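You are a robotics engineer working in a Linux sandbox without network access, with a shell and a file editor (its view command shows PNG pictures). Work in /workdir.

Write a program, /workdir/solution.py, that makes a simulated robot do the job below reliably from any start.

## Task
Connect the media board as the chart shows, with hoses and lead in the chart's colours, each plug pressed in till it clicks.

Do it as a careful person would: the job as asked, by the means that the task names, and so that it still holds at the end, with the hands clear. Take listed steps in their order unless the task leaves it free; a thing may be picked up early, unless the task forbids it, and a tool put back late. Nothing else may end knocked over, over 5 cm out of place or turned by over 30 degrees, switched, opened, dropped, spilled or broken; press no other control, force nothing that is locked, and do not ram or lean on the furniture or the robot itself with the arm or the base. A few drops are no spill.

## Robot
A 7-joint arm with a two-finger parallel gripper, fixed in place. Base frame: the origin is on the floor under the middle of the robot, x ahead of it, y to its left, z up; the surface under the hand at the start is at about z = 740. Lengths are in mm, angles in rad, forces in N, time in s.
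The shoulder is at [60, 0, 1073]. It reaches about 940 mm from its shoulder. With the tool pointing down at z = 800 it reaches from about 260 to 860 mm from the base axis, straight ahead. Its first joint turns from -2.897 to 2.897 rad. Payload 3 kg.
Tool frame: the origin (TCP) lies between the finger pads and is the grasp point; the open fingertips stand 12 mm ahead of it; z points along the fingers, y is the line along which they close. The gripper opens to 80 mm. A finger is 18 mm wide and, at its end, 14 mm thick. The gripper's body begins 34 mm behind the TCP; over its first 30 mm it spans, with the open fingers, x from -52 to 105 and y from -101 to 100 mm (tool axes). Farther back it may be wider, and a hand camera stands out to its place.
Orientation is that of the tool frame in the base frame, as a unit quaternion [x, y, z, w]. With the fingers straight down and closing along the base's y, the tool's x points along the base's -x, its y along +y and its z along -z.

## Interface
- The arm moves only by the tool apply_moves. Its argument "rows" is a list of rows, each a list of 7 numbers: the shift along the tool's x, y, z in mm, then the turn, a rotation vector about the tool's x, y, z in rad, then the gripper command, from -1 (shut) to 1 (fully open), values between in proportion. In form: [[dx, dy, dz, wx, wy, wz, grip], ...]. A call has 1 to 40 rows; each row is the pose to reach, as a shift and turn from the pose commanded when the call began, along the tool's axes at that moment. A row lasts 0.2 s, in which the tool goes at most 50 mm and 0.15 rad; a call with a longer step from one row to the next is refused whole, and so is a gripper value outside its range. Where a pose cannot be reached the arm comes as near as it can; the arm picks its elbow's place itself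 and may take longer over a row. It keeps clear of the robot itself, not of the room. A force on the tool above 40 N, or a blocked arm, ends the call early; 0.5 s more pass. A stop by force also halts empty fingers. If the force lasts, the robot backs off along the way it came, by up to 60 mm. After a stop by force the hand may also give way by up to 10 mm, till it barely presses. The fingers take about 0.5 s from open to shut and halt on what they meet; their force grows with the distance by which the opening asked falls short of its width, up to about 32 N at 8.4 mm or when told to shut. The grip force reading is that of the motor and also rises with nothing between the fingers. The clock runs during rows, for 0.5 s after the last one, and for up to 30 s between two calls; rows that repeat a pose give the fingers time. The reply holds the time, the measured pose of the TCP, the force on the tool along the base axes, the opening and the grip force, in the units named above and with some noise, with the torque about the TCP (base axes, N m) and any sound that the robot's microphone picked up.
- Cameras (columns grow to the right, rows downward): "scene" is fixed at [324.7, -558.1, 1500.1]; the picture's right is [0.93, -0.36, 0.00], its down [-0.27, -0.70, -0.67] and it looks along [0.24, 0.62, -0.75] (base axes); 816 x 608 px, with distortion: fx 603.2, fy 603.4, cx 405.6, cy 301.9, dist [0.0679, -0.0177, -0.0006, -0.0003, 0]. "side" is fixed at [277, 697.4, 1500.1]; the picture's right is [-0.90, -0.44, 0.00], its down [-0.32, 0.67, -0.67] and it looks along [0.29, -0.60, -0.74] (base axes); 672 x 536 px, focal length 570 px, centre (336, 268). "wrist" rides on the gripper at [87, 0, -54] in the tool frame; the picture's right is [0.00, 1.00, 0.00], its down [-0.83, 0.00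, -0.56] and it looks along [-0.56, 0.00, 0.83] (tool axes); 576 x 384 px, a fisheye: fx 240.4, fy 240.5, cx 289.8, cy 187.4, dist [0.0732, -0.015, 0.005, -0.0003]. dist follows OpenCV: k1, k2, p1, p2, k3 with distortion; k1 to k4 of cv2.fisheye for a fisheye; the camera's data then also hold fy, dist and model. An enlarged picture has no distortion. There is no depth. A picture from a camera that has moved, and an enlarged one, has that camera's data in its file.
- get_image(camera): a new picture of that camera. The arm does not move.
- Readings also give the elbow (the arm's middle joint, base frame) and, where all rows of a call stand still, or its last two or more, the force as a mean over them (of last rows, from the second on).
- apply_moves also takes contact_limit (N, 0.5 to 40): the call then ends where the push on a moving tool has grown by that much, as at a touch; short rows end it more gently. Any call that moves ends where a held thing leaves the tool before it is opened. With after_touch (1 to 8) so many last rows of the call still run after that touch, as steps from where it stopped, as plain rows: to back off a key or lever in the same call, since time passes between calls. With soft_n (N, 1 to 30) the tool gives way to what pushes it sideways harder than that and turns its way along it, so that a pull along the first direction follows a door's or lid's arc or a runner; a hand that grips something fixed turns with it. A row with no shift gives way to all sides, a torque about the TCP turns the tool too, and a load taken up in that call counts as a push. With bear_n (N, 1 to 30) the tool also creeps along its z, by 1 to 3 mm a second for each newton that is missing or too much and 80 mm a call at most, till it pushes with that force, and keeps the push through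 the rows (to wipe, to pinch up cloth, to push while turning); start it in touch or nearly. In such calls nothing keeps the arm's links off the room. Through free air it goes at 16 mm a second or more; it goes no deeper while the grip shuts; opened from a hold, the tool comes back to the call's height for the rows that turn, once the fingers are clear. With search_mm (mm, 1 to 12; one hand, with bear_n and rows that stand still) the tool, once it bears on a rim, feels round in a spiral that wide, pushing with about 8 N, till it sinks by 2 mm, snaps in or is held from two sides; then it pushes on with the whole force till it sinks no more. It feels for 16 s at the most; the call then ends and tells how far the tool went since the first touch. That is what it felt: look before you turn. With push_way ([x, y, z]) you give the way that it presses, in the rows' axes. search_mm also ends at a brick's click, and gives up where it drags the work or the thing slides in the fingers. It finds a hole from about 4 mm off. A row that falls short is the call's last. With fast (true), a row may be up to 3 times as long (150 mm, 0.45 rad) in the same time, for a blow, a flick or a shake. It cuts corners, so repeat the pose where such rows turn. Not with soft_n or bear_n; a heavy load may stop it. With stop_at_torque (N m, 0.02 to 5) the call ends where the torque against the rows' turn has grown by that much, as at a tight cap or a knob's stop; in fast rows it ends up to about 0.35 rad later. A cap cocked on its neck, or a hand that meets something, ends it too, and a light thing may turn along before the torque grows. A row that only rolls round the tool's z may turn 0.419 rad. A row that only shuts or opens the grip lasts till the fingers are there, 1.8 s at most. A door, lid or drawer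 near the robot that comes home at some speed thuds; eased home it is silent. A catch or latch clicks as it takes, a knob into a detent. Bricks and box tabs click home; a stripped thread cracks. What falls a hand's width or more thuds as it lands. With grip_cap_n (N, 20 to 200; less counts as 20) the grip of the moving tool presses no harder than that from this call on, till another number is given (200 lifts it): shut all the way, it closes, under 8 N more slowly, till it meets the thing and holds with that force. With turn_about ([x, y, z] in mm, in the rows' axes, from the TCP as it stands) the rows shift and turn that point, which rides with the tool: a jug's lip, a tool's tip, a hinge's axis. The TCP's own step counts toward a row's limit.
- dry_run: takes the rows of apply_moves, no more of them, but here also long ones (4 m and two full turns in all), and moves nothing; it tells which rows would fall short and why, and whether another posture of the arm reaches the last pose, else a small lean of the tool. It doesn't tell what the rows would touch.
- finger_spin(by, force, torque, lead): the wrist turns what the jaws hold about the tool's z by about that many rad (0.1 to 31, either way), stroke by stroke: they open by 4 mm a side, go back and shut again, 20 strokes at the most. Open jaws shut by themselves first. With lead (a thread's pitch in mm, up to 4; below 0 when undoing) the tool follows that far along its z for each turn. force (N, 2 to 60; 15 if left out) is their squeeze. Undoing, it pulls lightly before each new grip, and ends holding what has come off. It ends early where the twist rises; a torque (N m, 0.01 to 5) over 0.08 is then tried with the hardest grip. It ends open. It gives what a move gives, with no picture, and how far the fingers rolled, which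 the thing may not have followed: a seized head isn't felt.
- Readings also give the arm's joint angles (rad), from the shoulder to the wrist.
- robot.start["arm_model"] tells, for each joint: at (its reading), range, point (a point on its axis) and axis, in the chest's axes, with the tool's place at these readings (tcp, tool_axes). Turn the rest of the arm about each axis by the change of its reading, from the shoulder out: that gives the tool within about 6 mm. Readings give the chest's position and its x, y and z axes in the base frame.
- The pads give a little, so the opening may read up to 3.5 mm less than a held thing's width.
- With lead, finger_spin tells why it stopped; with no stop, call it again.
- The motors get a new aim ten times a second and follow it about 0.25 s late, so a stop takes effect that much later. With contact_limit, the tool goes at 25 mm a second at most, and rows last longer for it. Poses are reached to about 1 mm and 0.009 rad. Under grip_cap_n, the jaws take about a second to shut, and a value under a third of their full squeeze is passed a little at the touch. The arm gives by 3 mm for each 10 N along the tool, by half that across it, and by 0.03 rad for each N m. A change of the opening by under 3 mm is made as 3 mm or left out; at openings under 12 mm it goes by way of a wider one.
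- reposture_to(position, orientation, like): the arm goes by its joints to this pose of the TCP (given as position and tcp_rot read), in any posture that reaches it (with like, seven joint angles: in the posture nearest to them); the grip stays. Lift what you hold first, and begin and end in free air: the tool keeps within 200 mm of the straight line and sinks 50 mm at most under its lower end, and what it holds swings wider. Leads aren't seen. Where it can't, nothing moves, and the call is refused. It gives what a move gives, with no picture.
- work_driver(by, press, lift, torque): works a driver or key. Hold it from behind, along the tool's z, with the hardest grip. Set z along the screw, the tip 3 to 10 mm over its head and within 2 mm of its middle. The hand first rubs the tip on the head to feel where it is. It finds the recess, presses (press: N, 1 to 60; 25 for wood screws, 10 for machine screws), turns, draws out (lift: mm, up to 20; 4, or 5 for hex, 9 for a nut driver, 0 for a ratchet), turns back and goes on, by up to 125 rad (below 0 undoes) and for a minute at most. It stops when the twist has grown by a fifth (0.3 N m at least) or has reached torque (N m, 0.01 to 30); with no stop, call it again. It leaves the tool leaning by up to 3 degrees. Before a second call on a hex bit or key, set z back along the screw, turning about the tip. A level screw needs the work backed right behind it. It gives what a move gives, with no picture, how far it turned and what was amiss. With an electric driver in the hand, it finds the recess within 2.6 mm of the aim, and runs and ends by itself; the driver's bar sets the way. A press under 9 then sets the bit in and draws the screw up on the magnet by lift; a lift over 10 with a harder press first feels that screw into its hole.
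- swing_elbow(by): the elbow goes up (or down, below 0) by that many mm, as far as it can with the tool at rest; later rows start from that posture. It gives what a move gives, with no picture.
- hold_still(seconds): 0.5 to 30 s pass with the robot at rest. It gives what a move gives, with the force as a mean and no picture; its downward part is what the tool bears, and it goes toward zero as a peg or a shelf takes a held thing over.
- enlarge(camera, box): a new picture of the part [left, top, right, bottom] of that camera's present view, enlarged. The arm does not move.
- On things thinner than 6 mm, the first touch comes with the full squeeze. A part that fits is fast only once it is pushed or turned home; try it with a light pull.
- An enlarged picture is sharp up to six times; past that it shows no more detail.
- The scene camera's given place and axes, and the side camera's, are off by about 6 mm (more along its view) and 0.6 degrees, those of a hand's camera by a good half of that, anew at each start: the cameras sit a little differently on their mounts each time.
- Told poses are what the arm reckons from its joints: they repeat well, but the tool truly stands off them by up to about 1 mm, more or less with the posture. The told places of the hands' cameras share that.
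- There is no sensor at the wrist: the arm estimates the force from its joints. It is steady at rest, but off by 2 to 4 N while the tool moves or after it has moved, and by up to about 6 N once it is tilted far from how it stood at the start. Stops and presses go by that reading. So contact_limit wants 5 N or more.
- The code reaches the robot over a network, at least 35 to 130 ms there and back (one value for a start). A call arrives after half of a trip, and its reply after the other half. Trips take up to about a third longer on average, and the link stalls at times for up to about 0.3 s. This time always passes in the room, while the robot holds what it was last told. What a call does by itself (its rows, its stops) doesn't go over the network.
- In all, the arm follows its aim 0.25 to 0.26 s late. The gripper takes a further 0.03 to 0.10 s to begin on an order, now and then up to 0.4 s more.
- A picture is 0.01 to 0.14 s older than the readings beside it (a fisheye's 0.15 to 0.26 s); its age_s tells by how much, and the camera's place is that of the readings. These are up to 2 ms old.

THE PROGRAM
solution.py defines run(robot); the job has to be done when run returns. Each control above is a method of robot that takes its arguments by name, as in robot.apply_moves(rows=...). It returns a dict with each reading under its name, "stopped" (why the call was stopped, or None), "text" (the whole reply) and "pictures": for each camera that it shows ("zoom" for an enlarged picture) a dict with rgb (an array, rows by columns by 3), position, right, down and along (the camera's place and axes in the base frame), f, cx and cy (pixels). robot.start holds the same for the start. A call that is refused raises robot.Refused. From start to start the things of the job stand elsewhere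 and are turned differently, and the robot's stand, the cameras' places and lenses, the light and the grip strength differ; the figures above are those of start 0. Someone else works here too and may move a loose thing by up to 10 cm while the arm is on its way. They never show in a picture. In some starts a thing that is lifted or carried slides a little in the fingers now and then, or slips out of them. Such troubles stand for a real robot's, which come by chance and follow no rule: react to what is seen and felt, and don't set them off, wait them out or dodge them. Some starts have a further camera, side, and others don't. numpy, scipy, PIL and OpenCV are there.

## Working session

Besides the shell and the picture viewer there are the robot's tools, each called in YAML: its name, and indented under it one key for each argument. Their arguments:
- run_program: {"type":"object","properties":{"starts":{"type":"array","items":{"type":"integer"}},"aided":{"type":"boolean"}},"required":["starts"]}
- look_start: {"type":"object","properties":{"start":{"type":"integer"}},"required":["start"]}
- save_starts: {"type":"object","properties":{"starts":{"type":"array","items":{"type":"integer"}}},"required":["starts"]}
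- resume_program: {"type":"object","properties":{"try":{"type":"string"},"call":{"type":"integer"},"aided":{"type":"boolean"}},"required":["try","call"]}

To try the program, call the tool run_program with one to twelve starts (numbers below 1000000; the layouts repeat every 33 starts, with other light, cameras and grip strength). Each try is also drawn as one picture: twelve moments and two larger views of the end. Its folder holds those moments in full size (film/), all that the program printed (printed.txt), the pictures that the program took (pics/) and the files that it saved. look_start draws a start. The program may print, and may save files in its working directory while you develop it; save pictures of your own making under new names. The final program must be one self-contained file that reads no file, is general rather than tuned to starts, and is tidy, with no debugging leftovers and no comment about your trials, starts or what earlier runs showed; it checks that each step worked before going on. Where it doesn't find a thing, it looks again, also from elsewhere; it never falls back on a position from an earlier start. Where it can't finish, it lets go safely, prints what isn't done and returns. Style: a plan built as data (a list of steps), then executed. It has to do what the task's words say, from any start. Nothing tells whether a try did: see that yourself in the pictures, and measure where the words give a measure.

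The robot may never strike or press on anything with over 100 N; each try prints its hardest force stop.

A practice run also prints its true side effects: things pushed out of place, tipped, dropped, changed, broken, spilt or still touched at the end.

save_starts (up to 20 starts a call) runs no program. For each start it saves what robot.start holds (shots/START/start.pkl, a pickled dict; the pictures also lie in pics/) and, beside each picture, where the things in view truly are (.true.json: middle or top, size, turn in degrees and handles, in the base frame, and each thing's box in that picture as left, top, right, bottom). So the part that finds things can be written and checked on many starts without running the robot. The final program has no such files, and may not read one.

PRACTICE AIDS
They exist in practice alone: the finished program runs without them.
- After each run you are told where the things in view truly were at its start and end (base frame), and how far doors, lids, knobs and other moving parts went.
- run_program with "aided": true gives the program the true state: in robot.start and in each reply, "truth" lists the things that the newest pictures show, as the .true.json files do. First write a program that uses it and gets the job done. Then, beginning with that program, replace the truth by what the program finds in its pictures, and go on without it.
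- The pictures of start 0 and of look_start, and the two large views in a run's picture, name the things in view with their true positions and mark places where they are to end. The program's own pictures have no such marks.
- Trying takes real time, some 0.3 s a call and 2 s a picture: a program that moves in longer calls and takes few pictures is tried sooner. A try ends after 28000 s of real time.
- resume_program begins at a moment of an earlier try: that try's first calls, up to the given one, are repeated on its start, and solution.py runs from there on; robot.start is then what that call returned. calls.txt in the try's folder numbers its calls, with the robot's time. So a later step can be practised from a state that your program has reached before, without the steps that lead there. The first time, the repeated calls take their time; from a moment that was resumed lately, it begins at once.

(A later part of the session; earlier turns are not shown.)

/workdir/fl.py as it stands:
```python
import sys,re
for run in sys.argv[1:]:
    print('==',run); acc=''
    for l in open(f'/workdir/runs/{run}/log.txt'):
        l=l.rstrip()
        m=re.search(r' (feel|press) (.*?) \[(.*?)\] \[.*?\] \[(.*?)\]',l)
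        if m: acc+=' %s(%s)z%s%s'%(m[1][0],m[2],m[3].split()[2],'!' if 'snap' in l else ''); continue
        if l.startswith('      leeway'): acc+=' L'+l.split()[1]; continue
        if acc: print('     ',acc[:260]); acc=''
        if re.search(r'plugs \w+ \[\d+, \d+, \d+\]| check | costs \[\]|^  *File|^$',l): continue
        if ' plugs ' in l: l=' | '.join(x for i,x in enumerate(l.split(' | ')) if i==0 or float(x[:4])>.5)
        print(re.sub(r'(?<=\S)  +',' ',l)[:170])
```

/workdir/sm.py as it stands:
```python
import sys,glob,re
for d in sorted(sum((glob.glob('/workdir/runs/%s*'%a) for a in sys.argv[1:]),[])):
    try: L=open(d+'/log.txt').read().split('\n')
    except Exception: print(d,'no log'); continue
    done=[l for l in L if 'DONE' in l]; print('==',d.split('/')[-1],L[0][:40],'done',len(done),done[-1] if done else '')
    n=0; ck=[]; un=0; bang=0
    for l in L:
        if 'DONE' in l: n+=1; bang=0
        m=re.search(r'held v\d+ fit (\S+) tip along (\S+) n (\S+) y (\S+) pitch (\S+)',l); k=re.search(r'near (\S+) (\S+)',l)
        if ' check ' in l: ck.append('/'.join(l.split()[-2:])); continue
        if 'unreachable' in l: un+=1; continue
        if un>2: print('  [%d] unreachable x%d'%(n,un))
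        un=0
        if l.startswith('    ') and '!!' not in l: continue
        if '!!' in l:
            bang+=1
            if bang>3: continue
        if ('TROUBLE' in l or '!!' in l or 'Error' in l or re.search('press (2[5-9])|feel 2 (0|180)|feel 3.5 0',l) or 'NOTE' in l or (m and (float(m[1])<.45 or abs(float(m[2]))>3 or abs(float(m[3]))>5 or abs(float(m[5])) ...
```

run_program:
  starts: [51,53,54,55,58,59,60,62,64,65,76,69]

```text
start 51: the program ran to its end; ended at 525 s after 368 calls; force stops 0; side effects: none; picture: runs/034_start51/film.png
truly, at the start (base frame, mm): blue hose middle [539.0, -158.0, 744.0]; blue hose plug middle [525.0, -9.0, 747.0], turned -176.0 degrees; blue hose plug middle [553.0, -307.0, 747.0], turned -177.0 degrees; blue hose middle [685.0, 257.0, 744.0]; blue hose plug middle [739.0, 397.0, 747.0], turned 158.0 degrees; blue hose plug middle [632.0, 117.0, 747.0], turned 157.0 degrees; red hose middle [521.0, 235.0, 744.0]; red hose plug middle [521.0, 384.0, 747.0], turned -178.0 degrees; red hose plug middle [521.0, 85.0, 747.0], turned -179.0 degrees; red hose middle [623.0, -158.0, 744.0]; red hose plug middle [623.0, -9.0, 747.0], turned -178.0 degrees; red hose plug middle [622.0, -308.0, 747.0], turned -179.0 degrees; yellow hose middle [573.0, 236.0, 744.0]; yellow hose plug middle [584.0, 385.0, 747.0], turned 176.0 degrees; yellow hose plug middle [561.0, 87.0, 747.0], turned 175.0 degrees; yellow hose middle [580.0, -184.0, 744.0]
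truly, at the end (base frame, mm): blue hose middle [849.0, -69.0, 879.0]; blue hose plug middle [848.0, -7.0, 803.0], turned 75.0 degrees; blue hose plug middle [848.0, -138.0, 803.0], turned -117.0 degrees; blue hose middle [850.0, 157.0, 879.0]; blue hose plug middle [848.0, 89.0, 803.0], turned 52.0 degrees; blue hose plug middle [848.0, 218.0, 803.0], turned -154.0 degrees; red hose middle [802.0, 143.0, 875.0]; red hose plug middle [795.0, 62.0, 803.0], turned 67.0 degrees; red hose plug middle [807.0, 218.0, 803.0], turned -141.0 degrees; red hose middle [760.0, -76.0, 878.0]; red hose plug middle [742.0, -138.0, 803.0], turned 124.0 degrees; red hose plug middle [795.0, -32.0, 803.0], turned -137.0 degrees; yellow hose middle [744.0, 155.0, 879.0]; yellow hose plug middle [742.0, 88.0, 803.0], turned 45.0 degrees; yellow hose plug middle [737.0, 218.0, 803.0], turned -138.0 degrees; yellow hose middle [767.0, -73.0, 877.0]
All plugs have clicked and are home.

start 53: the program ran to its end; ended at 582 s after 404 calls; force stops 0; side effects: none; picture: runs/034_start53/film.png
truly, at the start (base frame, mm): blue hose middle [644.0, -190.0, 744.0]; blue hose plug middle [655.0, -41.0, 747.0], turned 175.0 degrees; blue hose plug middle [634.0, -339.0, 747.0], turned 174.0 degrees; blue hose middle [680.0, 316.0, 744.0]; blue hose plug middle [702.0, 464.0, 747.0], turned 171.0 degrees; blue hose plug middle [658.0, 168.0, 747.0], turned 170.0 degrees; red hose middle [536.0, 362.0, 744.0]; red hose plug middle [545.0, 511.0, 747.0], turned 179.0 degrees; red hose plug middle [527.0, 212.0, 747.0], turned 178.0 degrees; red hose middle [635.0, -55.0, 744.0]; red hose plug middle [645.0, 94.0, 747.0], turned 178.0 degrees; red hose plug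 middle [624.0, -204.0, 747.0], turned 177.0 degrees; yellow hose middle [601.0, 325.0, 744.0]; yellow hose plug middle [596.0, 474.0, 747.0], turned -178.0 degrees; yellow hose plug middle [605.0, 175.0, 747.0], turned -178.0 degrees; yellow hose middle [574.0, -69.0, 744.0]
truly, at the end (base frame, mm): blue hose middle [848.0, 256.0, 879.0]; blue hose plug middle [848.0, 318.0, 803.0], turned 31.0 degrees; blue hose plug middle [848.0, 188.0, 803.0], turned -127.0 degrees; blue hose middle [850.0, 31.0, 879.0]; blue hose plug middle [848.0, -38.0, 803.0], turned 62.0 degrees; blue hose plug middle [848.0, 92.0, 803.0], turned -104.0 degrees; red hose middle [802.0, 242.0, 875.0]; red hose plug middle [795.0, 162.0, 803.0], turned 68.0 degrees; red hose plug middle [807.0, 318.0, 803.0], turned -140.0 degrees; red hose middle [761.0, 22.0, 879.0]; red hose plug middle [742.0, -38.0, 803.0], turned 126.0 degrees; red hose plug middle [795.0, 68.0, 803.0], turned -137.0 degrees; yellow hose middle [742.0, 254.0, 879.0]; yellow hose plug middle [742.0, 188.0, 803.0], turned 45.0 degrees; yellow hose plug middle [737.0, 318.0, 803.0], turned -134.0 degrees; yellow hose middle [769.0, 28.0, 877.0]
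All plugs have clicked and are home.

start 54: the program ran to its end; ended at 545 s after 370 calls; force stops 0; side effects: none; picture: runs/034_start54/film.png
truly, at the start (base frame, mm): blue hose middle [568.0, -141.0, 744.0]; blue hose plug middle [544.0, 6.0, 747.0], turned -173.0 degrees; blue hose plug middle [584.0, -290.0, 747.0], turned 176.0 degrees; blue hose middle [683.0, 350.0, 744.0]; blue hose plug middle [685.0, 500.0, 747.0], turned 178.0 degrees; blue hose plug middle [681.0, 201.0, 747.0], turned 177.0 degrees; red hose middle [543.0, 345.0, 744.0]; red hose plug middle [552.0, 494.0, 747.0], turned 179.0 degrees; red hose plug middle [533.0, 196.0, 747.0], turned 178.0 degrees; red hose middle [629.0, -91.0, 744.0]; red hose plug middle [635.0, 58.0, 747.0], turned 180.0 degrees; red hose plug middle [622.0, -241.0, 747.0], turned 179.0 degrees; yellow hose middle [609.0, 300.0, 744.0]; yellow hose plug middle [596.0, 449.0, 747.0], turned -174.0 degrees; yellow hose plug middle [622.0, 151.0, 747.0], turned -175.0 degrees; yellow hose middle [570.0, -117.0, 749.0]
truly, at the end (base frame, mm): blue hose middle [849.0, 31.0, 879.0]; blue hose plug middle [848.0, 92.0, 803.0], turned 77.0 degrees; blue hose plug middle [848.0, -38.0, 803.0], turned -118.0 degrees; blue hose middle [849.0, 257.0, 879.0]; blue hose plug middle [848.0, 188.0, 803.0], turned 53.0 degrees; blue hose plug middle [848.0, 318.0, 803.0], turned -149.0 degrees; red hose middle [802.0, 242.0, 875.0]; red hose plug middle [795.0, 162.0, 803.0], turned 68.0 degrees; red hose plug middle [807.0, 318.0, 803.0], turned -140.0 degrees; red hose middle [766.0, 19.0, 880.0]; red hose plug middle [742.0, -37.0, 803.0], turned 125.0 degrees; red hose plug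 middle [795.0, 68.0, 803.0], turned -136.0 degrees; yellow hose middle [741.0, 255.0, 879.0]; yellow hose plug middle [742.0, 188.0, 803.0], turned 45.0 degrees; yellow hose plug middle [737.0, 318.0, 803.0], turned -133.0 degrees; yellow hose middle [760.0, 24.0, 877.0]
All plugs have clicked and are home.

start 55: the program ran to its end; ended at 580 s after 410 calls; force stops 0; side effects: none; picture: runs/034_start55/film.png
truly, at the start (base frame, mm): blue hose middle [506.0, -111.0, 744.0]; blue hose plug middle [509.0, 38.0, 747.0], turned 178.0 degrees; blue hose plug middle [502.0, -261.0, 747.0], turned 177.0 degrees; blue hose middle [652.0, 279.0, 744.0]; blue hose plug middle [668.0, 428.0, 747.0], turned 173.0 degrees; blue hose plug middle [635.0, 131.0, 747.0], turned 172.0 degrees; red hose middle [489.0, 295.0, 744.0]; red hose plug middle [478.0, 444.0, 747.0], turned -174.0 degrees; red hose plug middle [499.0, 146.0, 747.0], turned -175.0 degrees; red hose middle [612.0, -176.0, 744.0]; red hose plug middle [601.0, -27.0, 747.0], turned -174.0 degrees; red hose plug middle [623.0, -325.0, 747.0], turned -175.0 degrees; yellow hose middle [566.0, 206.0, 744.0]; yellow hose plug middle [555.0, 355.0, 747.0], turned -175.0 degrees; yellow hose plug middle [577.0, 57.0, 747.0], turned -176.0 degrees; yellow hose middle [571.0, -169.0, 744.0]
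truly, at the end (base frame, mm): blue hose middle [799.0, 206.0, 879.0]; blue hose plug middle [798.0, 138.0, 803.0], turned 53.0 degrees; blue hose plug middle [798.0, 268.0, 803.0], turned -152.0 degrees; blue hose middle [799.0, -19.0, 879.0]; blue hose plug middle [798.0, -88.0, 803.0], turned 62.0 degrees; blue hose plug middle [798.0, 42.0, 803.0], turned -103.0 degrees; red hose middle [752.0, 193.0, 875.0]; red hose plug middle [745.0, 112.0, 803.0], turned 66.0 degrees; red hose plug middle [757.0, 268.0, 803.0], turned -140.0 degrees; red hose middle [711.0, -26.0, 878.0]; red hose plug middle [692.0, -88.0, 803.0], turned 122.0 degrees; red hose plug middle [745.0, 18.0, 803.0], turned -143.0 degrees; yellow hose middle [692.0, 205.0, 879.0]; yellow hose plug middle [692.0, 138.0, 803.0], turned 45.0 degrees; yellow hose plug middle [687.0, 268.0, 803.0], turned -134.0 degrees; yellow hose middle [718.0, -23.0, 877.0]
torch cold: its plug had to be moved clear first.
All plugs have clicked and are home.

start 58: the program ran to its end; ended at 652 s after 459 calls; force stops 0; side effects: none; picture: runs/034_start58/film.png
truly, at the start (base frame, mm): blue hose middle [442.0, -178.0, 744.0]; blue hose plug middle [433.0, -28.0, 747.0], turned -177.0 degrees; blue hose plug middle [451.0, -327.0, 747.0], turned -178.0 degrees; blue hose middle [572.0, 262.0, 744.0]; blue hose plug middle [565.0, 412.0, 747.0], turned -178.0 degrees; blue hose plug middle [578.0, 113.0, 747.0], turned -179.0 degrees; red hose middle [434.0, 310.0, 744.0]; red hose plug middle [421.0, 459.0, 747.0], turned -173.0 degrees; red hose plug middle [448.0, 161.0, 747.0], turned -174.0 degrees; red hose middle [549.0, -53.0, 744.0]; red hose plug middle [540.0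, 96.0, 747.0], turned 179.0 degrees; red hose plug middle [564.0, -202.0, 747.0], turned -176.0 degrees; yellow hose middle [481.0, 308.0, 744.0]; yellow hose plug middle [476.0, 457.0, 747.0], turned -178.0 degrees; yellow hose plug middle [485.0, 159.0, 747.0], turned -178.0 degrees; yellow hose middle [515.0, -173.0, 744.0]
truly, at the end (base frame, mm): blue hose middle [748.0, -19.0, 879.0]; blue hose plug middle [748.0, 42.0, 803.0], turned 79.0 degrees; blue hose plug middle [748.0, -88.0, 803.0], turned -118.0 degrees; blue hose middle [747.0, 207.0, 879.0]; blue hose plug middle [748.0, 138.0, 803.0], turned 52.0 degrees; blue hose plug middle [747.0, 269.0, 803.0], turned -149.0 degrees; red hose middle [700.0, 193.0, 875.0]; red hose plug middle [695.0, 112.0, 803.0], turned 66.0 degrees; red hose plug middle [707.0, 268.0, 803.0], turned -139.0 degrees; red hose middle [661.0, -27.0, 879.0]; red hose plug middle [642.0, -88.0, 803.0], turned 129.0 degrees; red hose plug middle [695.0, 18.0, 803.0], turned -136.0 degrees; yellow hose middle [642.0, 205.0, 879.0]; yellow hose plug middle [642.0, 138.0, 803.0], turned 43.0 degrees; yellow hose plug middle [637.0, 268.0, 803.0], turned -133.0 degrees; yellow hose middle [668.0, -22.0, 877.0]
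supply alarm: the plug has turned too far in the fingers.
supply alarm: the plug has turned too far in the fingers.
switch in: its plug had to be moved clear first.
All plugs have clicked and are home.

start 59: the program ran to its end; ended at 534 s after 374 calls; force stops 0; side effects: none; picture: runs/034_start59/film.png
truly, at the start (base frame, mm): blue hose middle [495.0, -108.0, 744.0]; blue hose plug middle [497.0, 42.0, 747.0], turned 178.0 degrees; blue hose plug middle [492.0, -257.0, 747.0], turned 177.0 degrees; blue hose middle [590.0, 283.0, 744.0]; blue hose plug middle [602.0, 432.0, 747.0], turned 174.0 degrees; blue hose plug middle [578.0, 134.0, 747.0], turned 174.0 degrees; red hose middle [485.0, 274.0, 744.0]; red hose plug middle [488.0, 423.0, 747.0], turned -179.0 degrees; red hose plug middle [482.0, 124.0, 747.0], turned 180.0 degrees; red hose middle [587.0, -109.0, 744.0]; red hose plug middle [593.0, 40.0, 747.0], turned -180.0 degrees; red hose plug middle [581.0, -258.0, 747.0], turned 179.0 degrees; yellow hose middle [548.0, 315.0, 744.0]; yellow hose plug middle [558.0, 464.0, 747.0], turned 177.0 degrees; yellow hose plug middle [538.0, 166.0, 747.0], turned 176.0 degrees; yellow hose middle [530.0, -138.0, 744.0]
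truly, at the end (base frame, mm): blue hose middle [799.0, -19.0, 879.0]; blue hose plug middle [798.0, 42.0, 803.0], turned 75.0 degrees; blue hose plug middle [798.0, -88.0, 803.0], turned -117.0 degrees; blue hose middle [799.0, 206.0, 879.0]; blue hose plug middle [798.0, 138.0, 803.0], turned 53.0 degrees; blue hose plug middle [798.0, 268.0, 803.0], turned -151.0 degrees; red hose middle [752.0, 192.0, 875.0]; red hose plug middle [745.0, 112.0, 803.0], turned 66.0 degrees; red hose plug middle [757.0, 268.0, 803.0], turned -140.0 degrees; red hose middle [711.0, -27.0, 878.0]; red hose plug middle [692.0, -88.0, 803.0], turned 118.0 degrees; red hose plug middle [745.0, 18.0, 803.0], turned -139.0 degrees; yellow hose middle [691.0, 204.0, 879.0]; yellow hose plug middle [692.0, 138.0, 803.0], turned 45.0 degrees; yellow hose plug middle [687.0, 268.0, 803.0], turned -133.0 degrees; yellow hose middle [719.0, -23.0, 877.0]
All plugs have clicked and are home.

start 60: the program ran to its end; ended at 581 s after 390 calls; force stops 0; side effects: none; picture: runs/034_start60/film.png
truly, at the start (base frame, mm): blue hose middle [483.0, 67.0, 744.0]; blue hose plug middle [471.0, 216.0, 747.0], turned -176.0 degrees; blue hose plug middle [495.0, -82.0, 747.0], turned -177.0 degrees; blue hose middle [610.0, 444.0, 744.0]; blue hose plug middle [606.0, 594.0, 747.0], turned -180.0 degrees; blue hose plug middle [614.0, 295.0, 747.0], turned 180.0 degrees; red hose middle [483.0, 432.0, 744.0]; red hose plug middle [496.0, 581.0, 747.0], turned 177.0 degrees; red hose plug middle [471.0, 283.0, 747.0], turned 176.0 degrees; red hose middle [572.0, 116.0, 744.0]; red hose plug middle [573.0, 265.0, 747.0], turned -178.0 degrees; red hose plug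 middle [571.0, -34.0, 747.0], turned -179.0 degrees; yellow hose middle [551.0, 456.0, 744.0]; yellow hose plug middle [571.0, 604.0, 747.0], turned 173.0 degrees; yellow hose plug middle [531.0, 308.0, 747.0], turned 172.0 degrees; yellow hose middle [598.0, 53.0, 744.0]
truly, at the end (base frame, mm): blue hose middle [800.0, 131.0, 879.0]; blue hose plug middle [798.0, 193.0, 803.0], turned 73.0 degrees; blue hose plug middle [799.0, 62.0, 803.0], turned -117.0 degrees; blue hose middle [798.0, 357.0, 879.0]; blue hose plug middle [798.0, 288.0, 803.0], turned 52.0 degrees; blue hose plug middle [798.0, 418.0, 803.0], turned -150.0 degrees; red hose middle [752.0, 343.0, 875.0]; red hose plug middle [745.0, 262.0, 803.0], turned 66.0 degrees; red hose plug middle [757.0, 418.0, 803.0], turned -137.0 degrees; red hose middle [713.0, 122.0, 879.0]; red hose plug middle [746.0, 168.0, 803.0], turned 37.0 degrees; red hose plug middle [692.0, 62.0, 803.0], turned -54.0 degrees; yellow hose middle [693.0, 355.0, 879.0]; yellow hose plug middle [692.0, 288.0, 803.0], turned 45.0 degrees; yellow hose plug middle [687.0, 418.0, 803.0], turned -137.0 degrees; yellow hose middle [720.0, 130.0, 877.0]
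All plugs have clicked and are home.

start 62: the program ran to its end; ended at 545 s after 385 calls; force stops 0; side effects: none; picture: runs/034_start62/film.png
truly, at the start (base frame, mm): blue hose middle [491.0, -53.0, 744.0]; blue hose plug middle [477.0, 95.0, 747.0], turned -176.0 degrees; blue hose plug middle [504.0, -202.0, 747.0], turned -177.0 degrees; blue hose middle [601.0, 367.0, 744.0]; blue hose plug middle [586.0, 516.0, 747.0], turned 176.0 degrees; blue hose plug middle [630.0, 221.0, 747.0], turned -172.0 degrees; red hose middle [484.0, 346.0, 744.0]; red hose plug middle [483.0, 496.0, 747.0], turned -178.0 degrees; red hose plug middle [484.0, 197.0, 747.0], turned -179.0 degrees; red hose middle [581.0, -107.0, 744.0]; red hose plug middle [590.0, 42.0, 747.0], turned 179.0 degrees; red hose plug middle [571.0, -256.0, 747.0], turned 178.0 degrees; yellow hose middle [560.0, 280.0, 744.0]; yellow hose plug middle [538.0, 428.0, 747.0], turned -173.0 degrees; yellow hose plug middle [577.0, 131.0, 747.0], turned -177.0 degrees; yellow hose middle [548.0, -32.0, 744.0]
truly, at the end (base frame, mm): blue hose middle [799.0, 32.0, 879.0]; blue hose plug middle [798.0, 92.0, 803.0], turned 103.0 degrees; blue hose plug middle [798.0, -38.0, 803.0], turned -117.0 degrees; blue hose middle [801.0, 257.0, 879.0]; blue hose plug middle [798.0, 189.0, 803.0], turned 53.0 degrees; blue hose plug middle [798.0, 318.0, 803.0], turned -151.0 degrees; red hose middle [752.0, 243.0, 875.0]; red hose plug middle [745.0, 163.0, 803.0], turned 67.0 degrees; red hose plug middle [757.0, 318.0, 803.0], turned -142.0 degrees; red hose middle [713.0, 23.0, 879.0]; red hose plug middle [746.0, 68.0, 803.0], turned 31.0 degrees; red hose plug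 middle [692.0, -38.0, 803.0], turned -54.0 degrees; yellow hose middle [692.0, 255.0, 879.0]; yellow hose plug middle [692.0, 188.0, 803.0], turned 45.0 degrees; yellow hose plug middle [687.0, 318.0, 803.0], turned -136.0 degrees; yellow hose middle [719.0, 30.0, 877.0]
All plugs have clicked and are home.

start 64: the program ran to its end; ended at 553 s after 380 calls; force stops 0; side effects: none; picture: runs/034_start64/film.png
truly, at the start (base frame, mm): blue hose middle [499.0, -153.0, 744.0]; blue hose plug middle [499.0, -3.0, 747.0], turned 179.0 degrees; blue hose plug middle [498.0, -302.0, 747.0], turned 178.0 degrees; blue hose middle [625.0, 311.0, 744.0]; blue hose plug middle [658.0, 457.0, 747.0], turned 166.0 degrees; blue hose plug middle [593.0, 165.0, 747.0], turned 166.0 degrees; red hose middle [469.0, 268.0, 744.0]; red hose plug middle [469.0, 417.0, 747.0], turned -178.0 degrees; red hose plug middle [469.0, 118.0, 747.0], turned -179.0 degrees; red hose middle [585.0, -135.0, 744.0]; red hose plug middle [584.0, 14.0, 747.0], turned -178.0 degrees; red hose plug middle [585.0, -285.0, 747.0], turned -179.0 degrees; yellow hose middle [520.0, 299.0, 744.0]; yellow hose plug middle [522.0, 448.0, 747.0], turned 180.0 degrees; yellow hose plug middle [518.0, 149.0, 747.0], turned 179.0 degrees; yellow hose middle [531.0, -71.0, 744.0]
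truly, at the end (base frame, mm): blue hose middle [799.0, -19.0, 879.0]; blue hose plug middle [798.0, -88.0, 803.0], turned 63.0 degrees; blue hose plug middle [798.0, 42.0, 803.0], turned -104.0 degrees; blue hose middle [798.0, 207.0, 879.0]; blue hose plug middle [798.0, 138.0, 803.0], turned 53.0 degrees; blue hose plug middle [798.0, 268.0, 803.0], turned -150.0 degrees; red hose middle [751.0, 192.0, 875.0]; red hose plug middle [745.0, 112.0, 803.0], turned 66.0 degrees; red hose plug middle [757.0, 268.0, 803.0], turned -140.0 degrees; red hose middle [711.0, -27.0, 878.0]; red hose plug middle [692.0, -88.0, 803.0], turned 117.0 degrees; red hose plug middle [745.0, 18.0, 803.0], turned -136.0 degrees; yellow hose middle [692.0, 204.0, 879.0]; yellow hose plug middle [692.0, 138.0, 803.0], turned 46.0 degrees; yellow hose plug middle [687.0, 268.0, 803.0], turned -132.0 degrees; yellow hose middle [718.0, -23.0, 877.0]
All plugs have clicked and are home.

start 65: the program ran to its end; ended at 585 s after 407 calls; force stops 0; side effects: none; picture: runs/034_start65/film.png
truly, at the start (base frame, mm): blue hose middle [441.0, -33.0, 744.0]; blue hose plug middle [441.0, 117.0, 747.0], turned 179.0 degrees; blue hose plug middle [440.0, -182.0, 747.0], turned 178.0 degrees; blue hose middle [574.0, 349.0, 744.0]; blue hose plug middle [573.0, 499.0, 747.0], turned 179.0 degrees; blue hose plug middle [574.0, 199.0, 747.0], turned 178.0 degrees; red hose middle [449.0, 366.0, 744.0]; red hose plug middle [446.0, 515.0, 747.0], turned -177.0 degrees; red hose plug middle [451.0, 216.0, 747.0], turned -178.0 degrees; red hose middle [587.0, -72.0, 744.0]; red hose plug middle [548.0, 72.0, 747.0], turned -171.0 degrees; red hose plug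 middle [636.0, -213.0, 747.0], turned -163.0 degrees; yellow hose middle [491.0, 327.0, 744.0]; yellow hose plug middle [494.0, 477.0, 747.0], turned 180.0 degrees; yellow hose plug middle [489.0, 178.0, 747.0], turned 179.0 degrees; yellow hose middle [532.0, -142.0, 744.0]
truly, at the end (base frame, mm): blue hose middle [749.0, 31.0, 879.0]; blue hose plug middle [748.0, 92.0, 803.0], turned 80.0 degrees; blue hose plug middle [748.0, -38.0, 803.0], turned -117.0 degrees; blue hose middle [750.0, 257.0, 879.0]; blue hose plug middle [748.0, 188.0, 803.0], turned 53.0 degrees; blue hose plug middle [748.0, 318.0, 803.0], turned -153.0 degrees; red hose middle [702.0, 242.0, 875.0]; red hose plug middle [695.0, 162.0, 803.0], turned 67.0 degrees; red hose plug middle [707.0, 318.0, 803.0], turned -143.0 degrees; red hose middle [662.0, 22.0, 879.0]; red hose plug middle [642.0, -38.0, 803.0], turned 103.0 degrees; red hose plug middle [695.0, 68.0, 803.0], turned -134.0 degrees; yellow hose middle [641.0, 255.0, 879.0]; yellow hose plug middle [642.0, 188.0, 803.0], turned 44.0 degrees; yellow hose plug middle [637.0, 318.0, 803.0], turned -133.0 degrees; yellow hose middle [669.0, 28.0, 877.0]
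switch sig: its plug had to be moved clear first.
All plugs have clicked and are home.

start 76: the program ran to its end; ended at 595 s after 417 calls; force stops 0; side effects: none; picture: runs/034_start76/film.png
truly, at the start (base frame, mm): blue hose middle [490.0, -107.0, 744.0]; blue hose plug middle [506.0, 42.0, 747.0], turned 173.0 degrees; blue hose plug middle [473.0, -255.0, 747.0], turned 172.0 degrees; blue hose middle [591.0, 352.0, 744.0]; blue hose plug middle [594.0, 501.0, 747.0], turned 178.0 degrees; blue hose plug middle [588.0, 202.0, 747.0], turned 177.0 degrees; red hose middle [475.0, 314.0, 744.0]; red hose plug middle [481.0, 464.0, 747.0], turned 180.0 degrees; red hose plug middle [469.0, 165.0, 747.0], turned 179.0 degrees; red hose middle [640.0, -114.0, 746.0]; red hose plug middle [585.0, 25.0, 748.0], turned -68.0 degrees; red hose plug middle [694.0, -253.0, 747.0], turned -164.0 degrees; yellow hose middle [515.0, 348.0, 744.0]; yellow hose plug middle [518.0, 497.0, 747.0], turned 179.0 degrees; yellow hose plug middle [512.0, 198.0, 747.0], turned 179.0 degrees; yellow hose middle [550.0, 19.0, 744.0]
truly, at the end (base frame, mm): blue hose middle [799.0, 30.0, 879.0]; blue hose plug middle [798.0, 92.0, 803.0], turned 77.0 degrees; blue hose plug middle [798.0, -38.0, 803.0], turned -117.0 degrees; blue hose middle [798.0, 256.0, 879.0]; blue hose plug middle [798.0, 188.0, 803.0], turned 53.0 degrees; blue hose plug middle [798.0, 318.0, 803.0], turned -148.0 degrees; red hose middle [751.0, 243.0, 875.0]; red hose plug middle [745.0, 162.0, 803.0], turned 67.0 degrees; red hose plug middle [757.0, 318.0, 803.0], turned -140.0 degrees; red hose middle [713.0, 22.0, 879.0]; red hose plug middle [745.0, 68.0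, 803.0], turned 2.0 degrees; red hose plug middle [692.0, -38.0, 803.0], turned -33.0 degrees; yellow hose middle [692.0, 255.0, 879.0]; yellow hose plug middle [692.0, 188.0, 803.0], turned 45.0 degrees; yellow hose plug middle [687.0, 318.0, 802.0], turned -136.0 degrees; yellow hose middle [720.0, 30.0, 877.0]
switch sig: its plug had to be moved clear first.
All plugs have clicked and are home.

start 69: the program ran to its end; ended at 611 s after 412 calls; force stops 0; side effects: none; picture: runs/034_start69/film.png
truly, at the start (base frame, mm): blue hose middle [420.0, -28.0, 744.0]; blue hose plug middle [420.0, 122.0, 747.0], turned 179.0 degrees; blue hose plug middle [420.0, -177.0, 747.0], turned 178.0 degrees; blue hose middle [600.0, 432.0, 745.0]; blue hose plug middle [618.0, 580.0, 747.0], turned 175.0 degrees; blue hose plug middle [582.0, 283.0, 747.0], turned -9.0 degrees; red hose middle [429.0, 365.0, 744.0]; red hose plug middle [428.0, 514.0, 747.0], turned -177.0 degrees; red hose plug middle [430.0, 215.0, 747.0], turned -178.0 degrees; red hose middle [502.0, -76.0, 750.0]; red hose plug middle [493.0, 73.0, 747.0], turned 3.0 degrees; red hose plug middle [501.0, -225.0, 748.0], turned 180.0 degrees; yellow hose middle [492.0, 305.0, 744.0]; yellow hose plug middle [490.0, 455.0, 747.0], turned -179.0 degrees; yellow hose plug middle [494.0, 156.0, 747.0], turned -179.0 degrees; yellow hose middle [516.0, -15.0, 744.0]
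truly, at the end (base frame, mm): blue hose middle [747.0, 256.0, 879.0]; blue hose plug middle [748.0, 188.0, 803.0], turned 53.0 degrees; blue hose plug middle [748.0, 318.0, 803.0], turned -149.0 degrees; blue hose middle [749.0, 30.0, 879.0]; blue hose plug middle [748.0, 92.0, 803.0], turned 31.0 degrees; blue hose plug middle [748.0, -38.0, 803.0], turned -73.0 degrees; red hose middle [702.0, 242.0, 875.0]; red hose plug middle [695.0, 162.0, 803.0], turned 67.0 degrees; red hose plug middle [707.0, 318.0, 803.0], turned -138.0 degrees; red hose middle [664.0, 18.0, 880.0]; red hose plug middle [642.0, -38.0, 803.0], turned -137.0 degrees; red hose plug middle [695.0, 68.0, 803.0], turned 131.0 degrees; yellow hose middle [628.0, 244.0, 846.0]; yellow hose plug middle [642.0, 187.0, 803.0], turned 50.0 degrees; yellow hose plug middle [637.0, 318.0, 803.0], turned -143.0 degrees; yellow hose middle [671.0, 31.0, 877.0]
torch cold: its plug had to be moved clear first.
All plugs have clicked and are home.
```

```bash
cd /workdir; python3 sm.py 034
```

```text
== 034_start51  21.8 board [795.4  40.7 740.1] [  0.    done 14 506.8 DONE valve out wall 886 call 352
  [5] 223.0  held v32 fit 0.62 tip along -2.7 n -2.1 y 0.6 pitch -12.8 gap 13.8 [ 0.9  0.9 -0.6  1.8 -0.1  0.2  1. ]
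== 034_start53  23.5 board [795.4 138.1 740. ] [1.8 1.4 done 14 564.8 DONE valve out wall 1004 call 389
  [3] 175.6  feel 2 0 [ 1.8 -0.5 -0.5] [ 0.1 -0.5  0.1] [-1.4 -0.6 10.7] 13.9 []
  [3] 183.0  feel 2 180 [-2.2  0.5 -2.4] [ 0.  -0.1  0.2] [-4.   1.   6.5] 13.9 []
  [8] 357.4 near 0.69 49 -96 43
  [12] 521.3  held v70 fit 0.58 tip along 4.5 n -5.9 y -0.8 pitch -10.8 gap 13.9 [-0.9  0.9  0.8  2.   0.   0.1 -1.1]
  [13] 552.6  held v74 fit 0.61 tip along 3.1 n -2.3 y 0.3 pitch -7.1 gap 14.1 [-0.1  0.7  0.3  2.1  0.2 -0.2 -0.4]
== 034_start54  23.2 board [795.5 139.6 740.3] [-0.2  1 done 14 523.7 DONE valve out wall 907 call 354
  [13] 512.3  held v64 fit 0.57 tip along 6.6 n -6.4 y 1.2 pitch -13.9 gap 13.6 [-0.1  0.7  0.2  2.1 -0.1 -0.2 -0.1]
== 034_start55  23.0 board [745.4  91.4 740.7] [-0.   1 done 14 560.9 DONE valve out wall 980 call 394
  [4] 184.9 near 0.68 61 -86 57
  [5] 228.6  held v36 fit 0.59 tip along -1.2 n -4.2 y 0.9 pitch -10.7 gap 13.9 [ 0.9  0.8 -0.6  1.8 -0.5  0.2  1.4]
  [8] 333.8 near 0.65 81 -98 65
  [8] 340.7 TROUBLE torch cold its plug had to be moved clear first 13.9
== 034_start58  22.2 board [695.9  91.1 740.2] [-2.1 -1 done 14 634.7 DONE valve out wall 1087 call 444
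  [0]  61.3  feel 2 0 [2.3 1.8 0.1] [ 0.5 -0.1 -0. ] [-1.9  1.6 10.1] 13.8 []
  [5] 234.2 TROUBLE supply alarm the plug has turned too far in the fingers 14.4
  [5] 253.0 near 0.64 72 38 43
  [5] 262.2  held v38 fit 0.59 tip along -0.8 n -4.0 y 1.2 pitch -9.6 gap 13.8 [ 0.9  0.7 -0.5  1.9 -1.2  0.3  2.1]
  [5] 262.2 TROUBLE supply alarm the plug has turned too far in the fingers 13.8
  [5] 280.5 near 0.65 92 38 57
  [5] 297.1  feel 2 0 [ 1.6 -2.2 -3.5] [ 0.1 -0.1 -0.2] [-4.1  1.   5. ] 14.0 []
  [10] 484.9 near 0.68 67 99 65
  [10] 491.8 TROUBLE switch in its plug had to be moved clear first 13.6
  [12] 596.1  held v79 fit 0.57 tip along 2.3 n -3.4 y 0.4 pitch -10.2 gap 13.8 [-0.5  0.5  0.3  2.2  1.3  0.4 -2.1]
== 034_start59  22.3 board [744.8  89.3 740.1] [-0.3  1 done 14 512.4 DONE valve out wall 883 call 358
  [5] 226.5  held v32 fit 0.57 tip along -2.3 n -3.4 y -0.1 pitch -11.6 gap 13.9 [ 0.8  0.8 -0.5  1.8 -0.7  0.2  1.5]
  [12] 475.1  held v60 fit 0.59 tip along 4.0 n -4.0 y 0.3 pitch -8.2 gap 14.3 [-0.3  0.5  0.1  2.   1.3  0.5 -2.1]
== 034_start60  24.1 board [745.1 241.  740.2] [ 1.7 -0 done 14 560.2 DONE valve out wall 950 call 374
  [5] 245.1  held v34 fit 0.59 tip along -0.6 n -0.1 y 0.9 pitch -9.2 gap 13.6 [ 1.   1.  -0.4  1.5 -0.4  0.5  1.5]
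  [10]    !! 428.1 apply_moves stopped in row 3: the force on the tool changed by as much as was asked; the commanded pose now lies on the row's line, as far along as the tool g
== 034_start62  22.4 board [745.2 140.8 740. ] [1.5 0.7 done 14 526.4 DONE valve out wall 918 call 369
  [2] 131.1  feel 2 0 [0.9 1.6 0.2] [-0.2 -0.2  0.1] [-1.6 -0.9 13.5] 13.9 []
  [10]    !! 403.4 apply_moves stopped in row 4: the force on the tool changed by as much as was asked; the commanded pose now lies on the row's line, as far along as the tool g
  [10] 403.4  NOTE lower err [-0.9  0.9  3.3] [ 3.4 -0.3  3.9] [-0.18, 0.43, 0.19]
  [10]    !! 404.8 apply_moves stopped in row 3: the force on the tool changed by as much as was asked; the commanded pose now lies on the row's line, as far along as the tool g
== 034_start64  23.7 board [744.6  89.4 740.3] [ 0.6 -5 done 14 533.1 DONE valve out wall 899 call 364
  [5] 231.3  held v34 fit 0.63 tip along -1.8 n -2.5 y -1.0 pitch -9.6 gap 14.0 [ 1.   0.8 -0.7  1.9 -0.3  0.2  1.3]
  [12] 494.7  held v64 fit 0.55 tip along 4.0 n -4.4 y 0.0 pitch -9.0 gap 14.6 [-0.2  0.5  0.   2.   1.3  0.5 -2.1]
== 034_start65  23.2 board [695.2 140.7 740.1] [-1.6  1 done 14 566.9 DONE valve out wall 990 call 391
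  [2] 133.3  feel 2 0 [0.6 1.9 0. ] [-0.2 -0.6 -0.3] [-0.6  3.2 10.7] 13.9 []
  [4] 200.0 near 0.65 145 81 90
  [4]    !! 202.9 apply_moves stopped in row 4: the force on the tool changed by as much as was asked; the commanded pose now lies on the row's line, as far along as the tool g
  [4] 202.9  NOTE lower err [-1.   0.2  3.4] [1.3 0.9 0.5] [0.03, 0.11, -0.05]
  [4]    !! 204.2 apply_moves stopped in row 3: the force on the tool changed by as much as was asked; the commanded pose now lies on the row's line, as far along as the tool g
  [4] 207.4 TROUBLE switch sig its plug had to be moved clear first 14.2
  [5] 285.2  feel 2 0 [ 1.8 -1.  -3.9] [-0.1  0.  -0.1] [-1.7  0.2  4.9] 13.9 []
== 034_start69  24.5 board [695.  139.8 740.1] [3.  0.8 done 14 587.4 DONE valve out wall 995 call 396
  [5] 244.7  held v34 fit 0.64 tip along -0.3 n -1.3 y -0.8 pitch -9.1 gap 13.9 [ 0.8  0.7 -0.4  1.9 -0.9  0.4  1.8]
  [8] 357.4 near 0.67 104 81 90
  [8] 364.7 TROUBLE torch cold its plug had to be moved clear first 13.9
  [10]    !! 461.3 apply_moves stopped in row 3: the force on the tool changed by as much as was asked; the commanded pose now lies on the row's line, as far along as the tool g
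  [12] 544.4  held v73 fit 0.60 tip along 4.5 n -6.8 y -0.5 pitch -14.3 gap 13.9 [-0.9  0.6  0.9  2.3  0.9  0.1 -1.9]
== 034_start76  22.5 board [744.8 139.3 740.1] [ 1.9 -0 done 14 576.4 DONE valve out wall 986 call 401
  [4] 193.7 near 0.69 81 -80 65
  [4] 201.0 TROUBLE switch sig its plug had to be moved clear first 13.6
  [10] 446.6 near 0.7 68 -75 40
  [10]    !! 450.7 apply_moves stopped in row 3: the force on the tool changed by as much as was asked; the commanded pose now lies on the row's line, as far along as the tool g
  [12] 537.0  held v73 fit 0.54 tip along 5.0 n -6.9 y 1.1 pitch -11.5 gap 14.6 [-0.1  0.5  0.   2.   1.4  0.4 -2.1]
```

View /workdir/runs/034_start69/film.png

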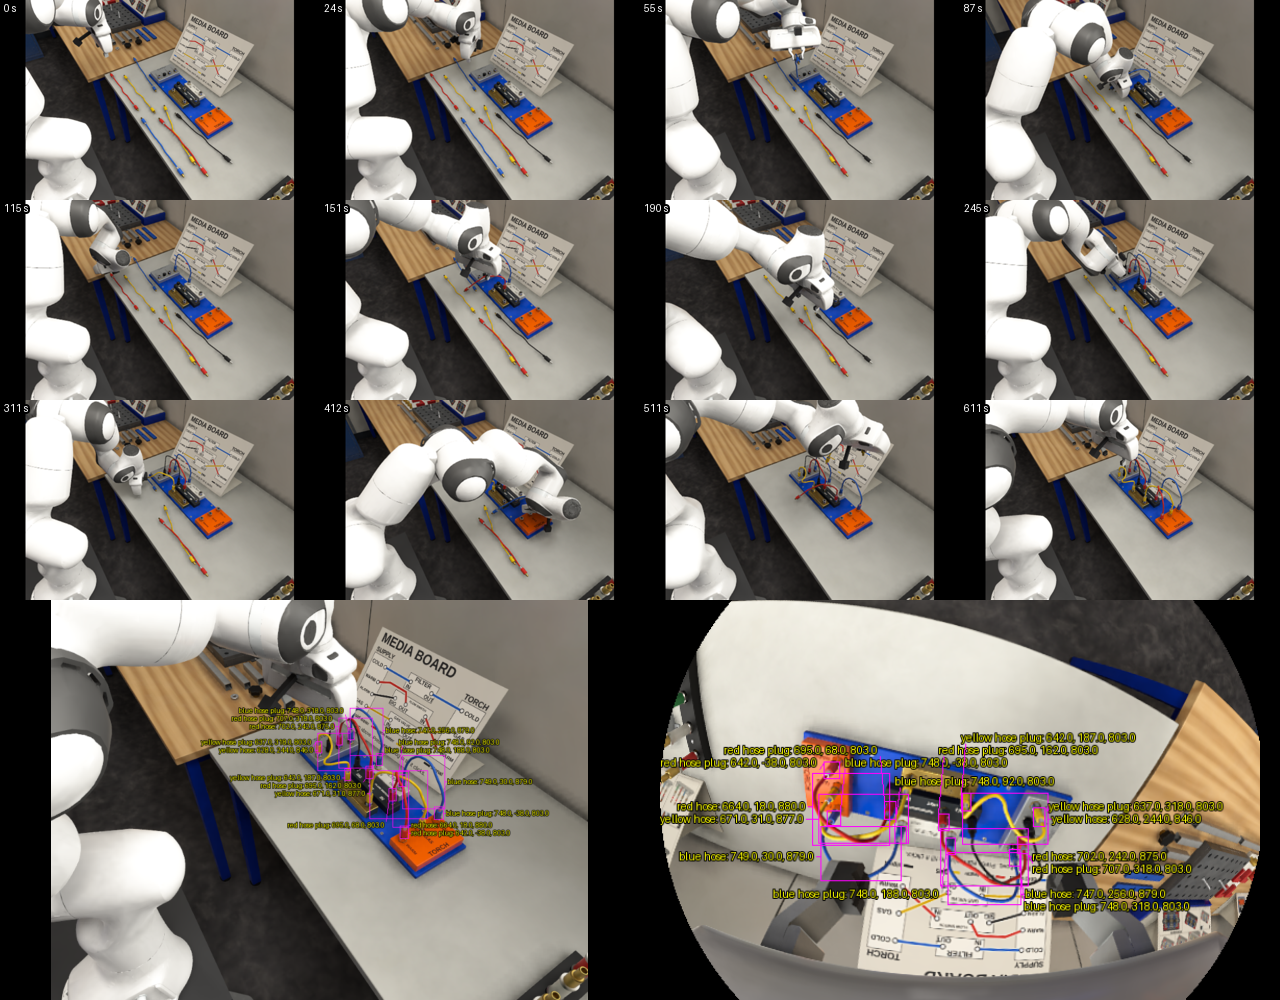

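```bash
cd /workdir && python3 fl.py 034_start58 | awk '/DONE switch sig/,/DONE supply alarm/' ; python3 fl.py 034_start69 | awk '/DONE supply alarm/,/DONE supply gas/'; ls runs/034_start69 runs/034_start58 | grep png
```

```text
214.6 DONE switch sig wall 325 call 149
220.1 plugs black [31, 32] 0.71 [-145.5 99.6 10.2] -138 -10
       L-0.03 L-0.04 L-0.05 L-0.08 L-0.17 L-0.12 L-0.19
220.1 unreachable 27 0.12
220.1 costs [27, 29, 31, 34, 36, 39]
       L-0.03 L-0.04 L-0.05 L-0.08 L-0.17 L-0.12 L-0.19
220.1 unreachable 27 0.05
       L-0.43 L-0.36 L-0.53 L-0.32 L-0.65 L-0.68 L-0.29
220.1 unreachable 51 0.05
       L-0.03 L-0.04 L-0.05 L-0.08 L-0.17 L-0.12 L-0.19
225.1 near 0.68 27 36 40
228.9 down err [-1. 0.1 -0.2] [-1.9 1.7 0.2] [] [ 0.2 0.8 0.3 1.7 -0.5 1.4 0.2]
234.2 held v34 fit 0.58 tip along -1.8 n -1.7 y 1.1 pitch -8.7 gap 14.4 [ 0.5 0.6 -0.1 1.9 -1.4 0.4 2. ]
       L-0.31 L-0.25 L-0.43 L-0.23 L-0.59 L-0.23 L-0.70 L-0.25 L-0.73 L-0.29 L-0.33 L-0.74 L-0.36
234.2 TROUBLE supply alarm the plug has turned too far in the fingers 14.4
248.5 plugs black [35, 36] 0.71 [-144.9 104.2 9. ] -136 -9
248.5 costs [72, 72, 72, 81, 81, 83]
       L-0.12 L-0.11 L-0.16 L-0.13 L-0.28 L-0.17 L-0.33
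248.5 unreachable 72 0.05
       L-0.42 L-0.36 L-0.50 L-0.32 L-0.60 L-0.64 L-0.30
248.5 unreachable 81 0.05
       L-0.12 L-0.11 L-0.16 L-0.13 L-0.28 L-0.17 L-0.33
253.0 near 0.64 72 38 43
256.7 down err [ 0.1 -0.4 0.6] [-1.5 1.2 2.7] [] [ 0.2 0.8 0.3 1.7 -0.6 1.3 0.2]
262.2 held v38 fit 0.59 tip along -0.8 n -4.0 y 1.2 pitch -9.6 gap 13.8 [ 0.9 0.7 -0.5 1.9 -1.2 0.3 2.1]
       L-0.40 L-0.25 L-0.74 L-0.18 L-0.95 L-0.16 L-1.03 L-0.17 L-1.09 L-0.19 L-0.23 L-1.32 L-0.26
262.2 TROUBLE supply alarm the plug has turned too far in the fingers 13.8
276.9 plugs black [39, 40] 0.73 [-145. 106.2 8.8] -137 -10
276.9 costs [92, 101, 113, 113]
       L-0.47 L-0.35 L-0.65 L-0.27 L-0.82 L-0.28 L-0.23
276.9 unreachable 92 0.05
       L-0.47 L-0.35 L-0.65 L-0.27 L-0.82 L-0.28 L-0.23
280.5 near 0.65 92 38 57
284.2 down err [-0.4 0.9 0.5] [-2.6 -0.2 3. ] [] [ 0.4 0.7 0.1 2. -0.4 0.9 0.1]
290.2 held v42 fit 0.60 tip along 1.1 n 0.6 y 0.3 pitch -0.2 gap 14.4 [ 1.3 1. -0.8 1.7 -0.4 0.8 2. ]
       L0.00 L-0.01 L-0.01 L-0.05 L-0.06 L-0.10 L-0.16 L-0.23 L-0.20 L-0.22 L-0.43 L-0.64
290.2 seat -56 [-0. 0.] [6.5 3.9] 17.0 [-1.1 0.3]
       f(0 0)z0.1 f(2 0)z-3.5 p(18 0 0)z-12.4!
302.0 DONE supply alarm wall 499 call 225
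255.3 DONE supply alarm wall 400 call 175
261.3 plugs yellow [35, 36] 0.71 [-204.8 313.5 6.8] 90 0
       L0.61
267.1 near 0.71 12 -89 40
271.1 down err [ 0.2 -0.4 -0.1] [-1. 2.2 -2.9] [] [ 0.7 0.7 -0. 2. 1.9 0.7 0.6]
288.4 held v38 fit 0.58 tip along 0.4 n -0.4 y 0.1 pitch 0.6 gap 13.9 [ 0.6 0.5 -0.3 2.1 1.9 0.4 -2.2]
       L0.88
288.4 seat 45 [-0. 0.] [ 6.8 22. ] 31.0 [ 0.4 -0.1]
       f(0 0)z-3.7 p(18 0 0)z-13.7!
297.9 DONE valve in wall 469 call 199
302.9 plugs yellow [39, 40] 0.66 [-166.8 212.9 20.5] 123 -52
       L0.42
306.9 near 0.71 18 -33 37
310.9 down err [0.7 0.7 0.3] [-1.5 -0.6 1. ] [] [0.6 0.6 0.1 2.2 0.6 0. 0.7]
315.2 held v42 fit 0.52 tip along 2.8 n -3.0 y -0.1 pitch -3.4 gap 13.9 [ 1.2 0.8 -0.7 2.1 -0. -0.1 0.8]
       L0.36
315.2 seat 0 [ 0. -0.] [ 7.5 22. ] 31.0 [-0. -0.2]
       f(0 0)z-3.3 p(18 0 0)z-9.3 p(22 0 0)z-13.4!
326.3 DONE supply gas wall 524 call 222
crops.png
film.png
s01.png
s02.png
s03.png
s04.png
s05.png
s06.png
s07.png
s08.png
s09.png
s10.png
s11.png
s12.png
s13.png
s14.png
t01.png
t02.png
t03.png
crops.png
film.png
s01.png
s02.png
s03.png
s04.png
s05.png
s06.png
s07.png
s08.png
s09.png
s10.png
s11.png
s12.png
s13.png
s14.png
t01.png
```

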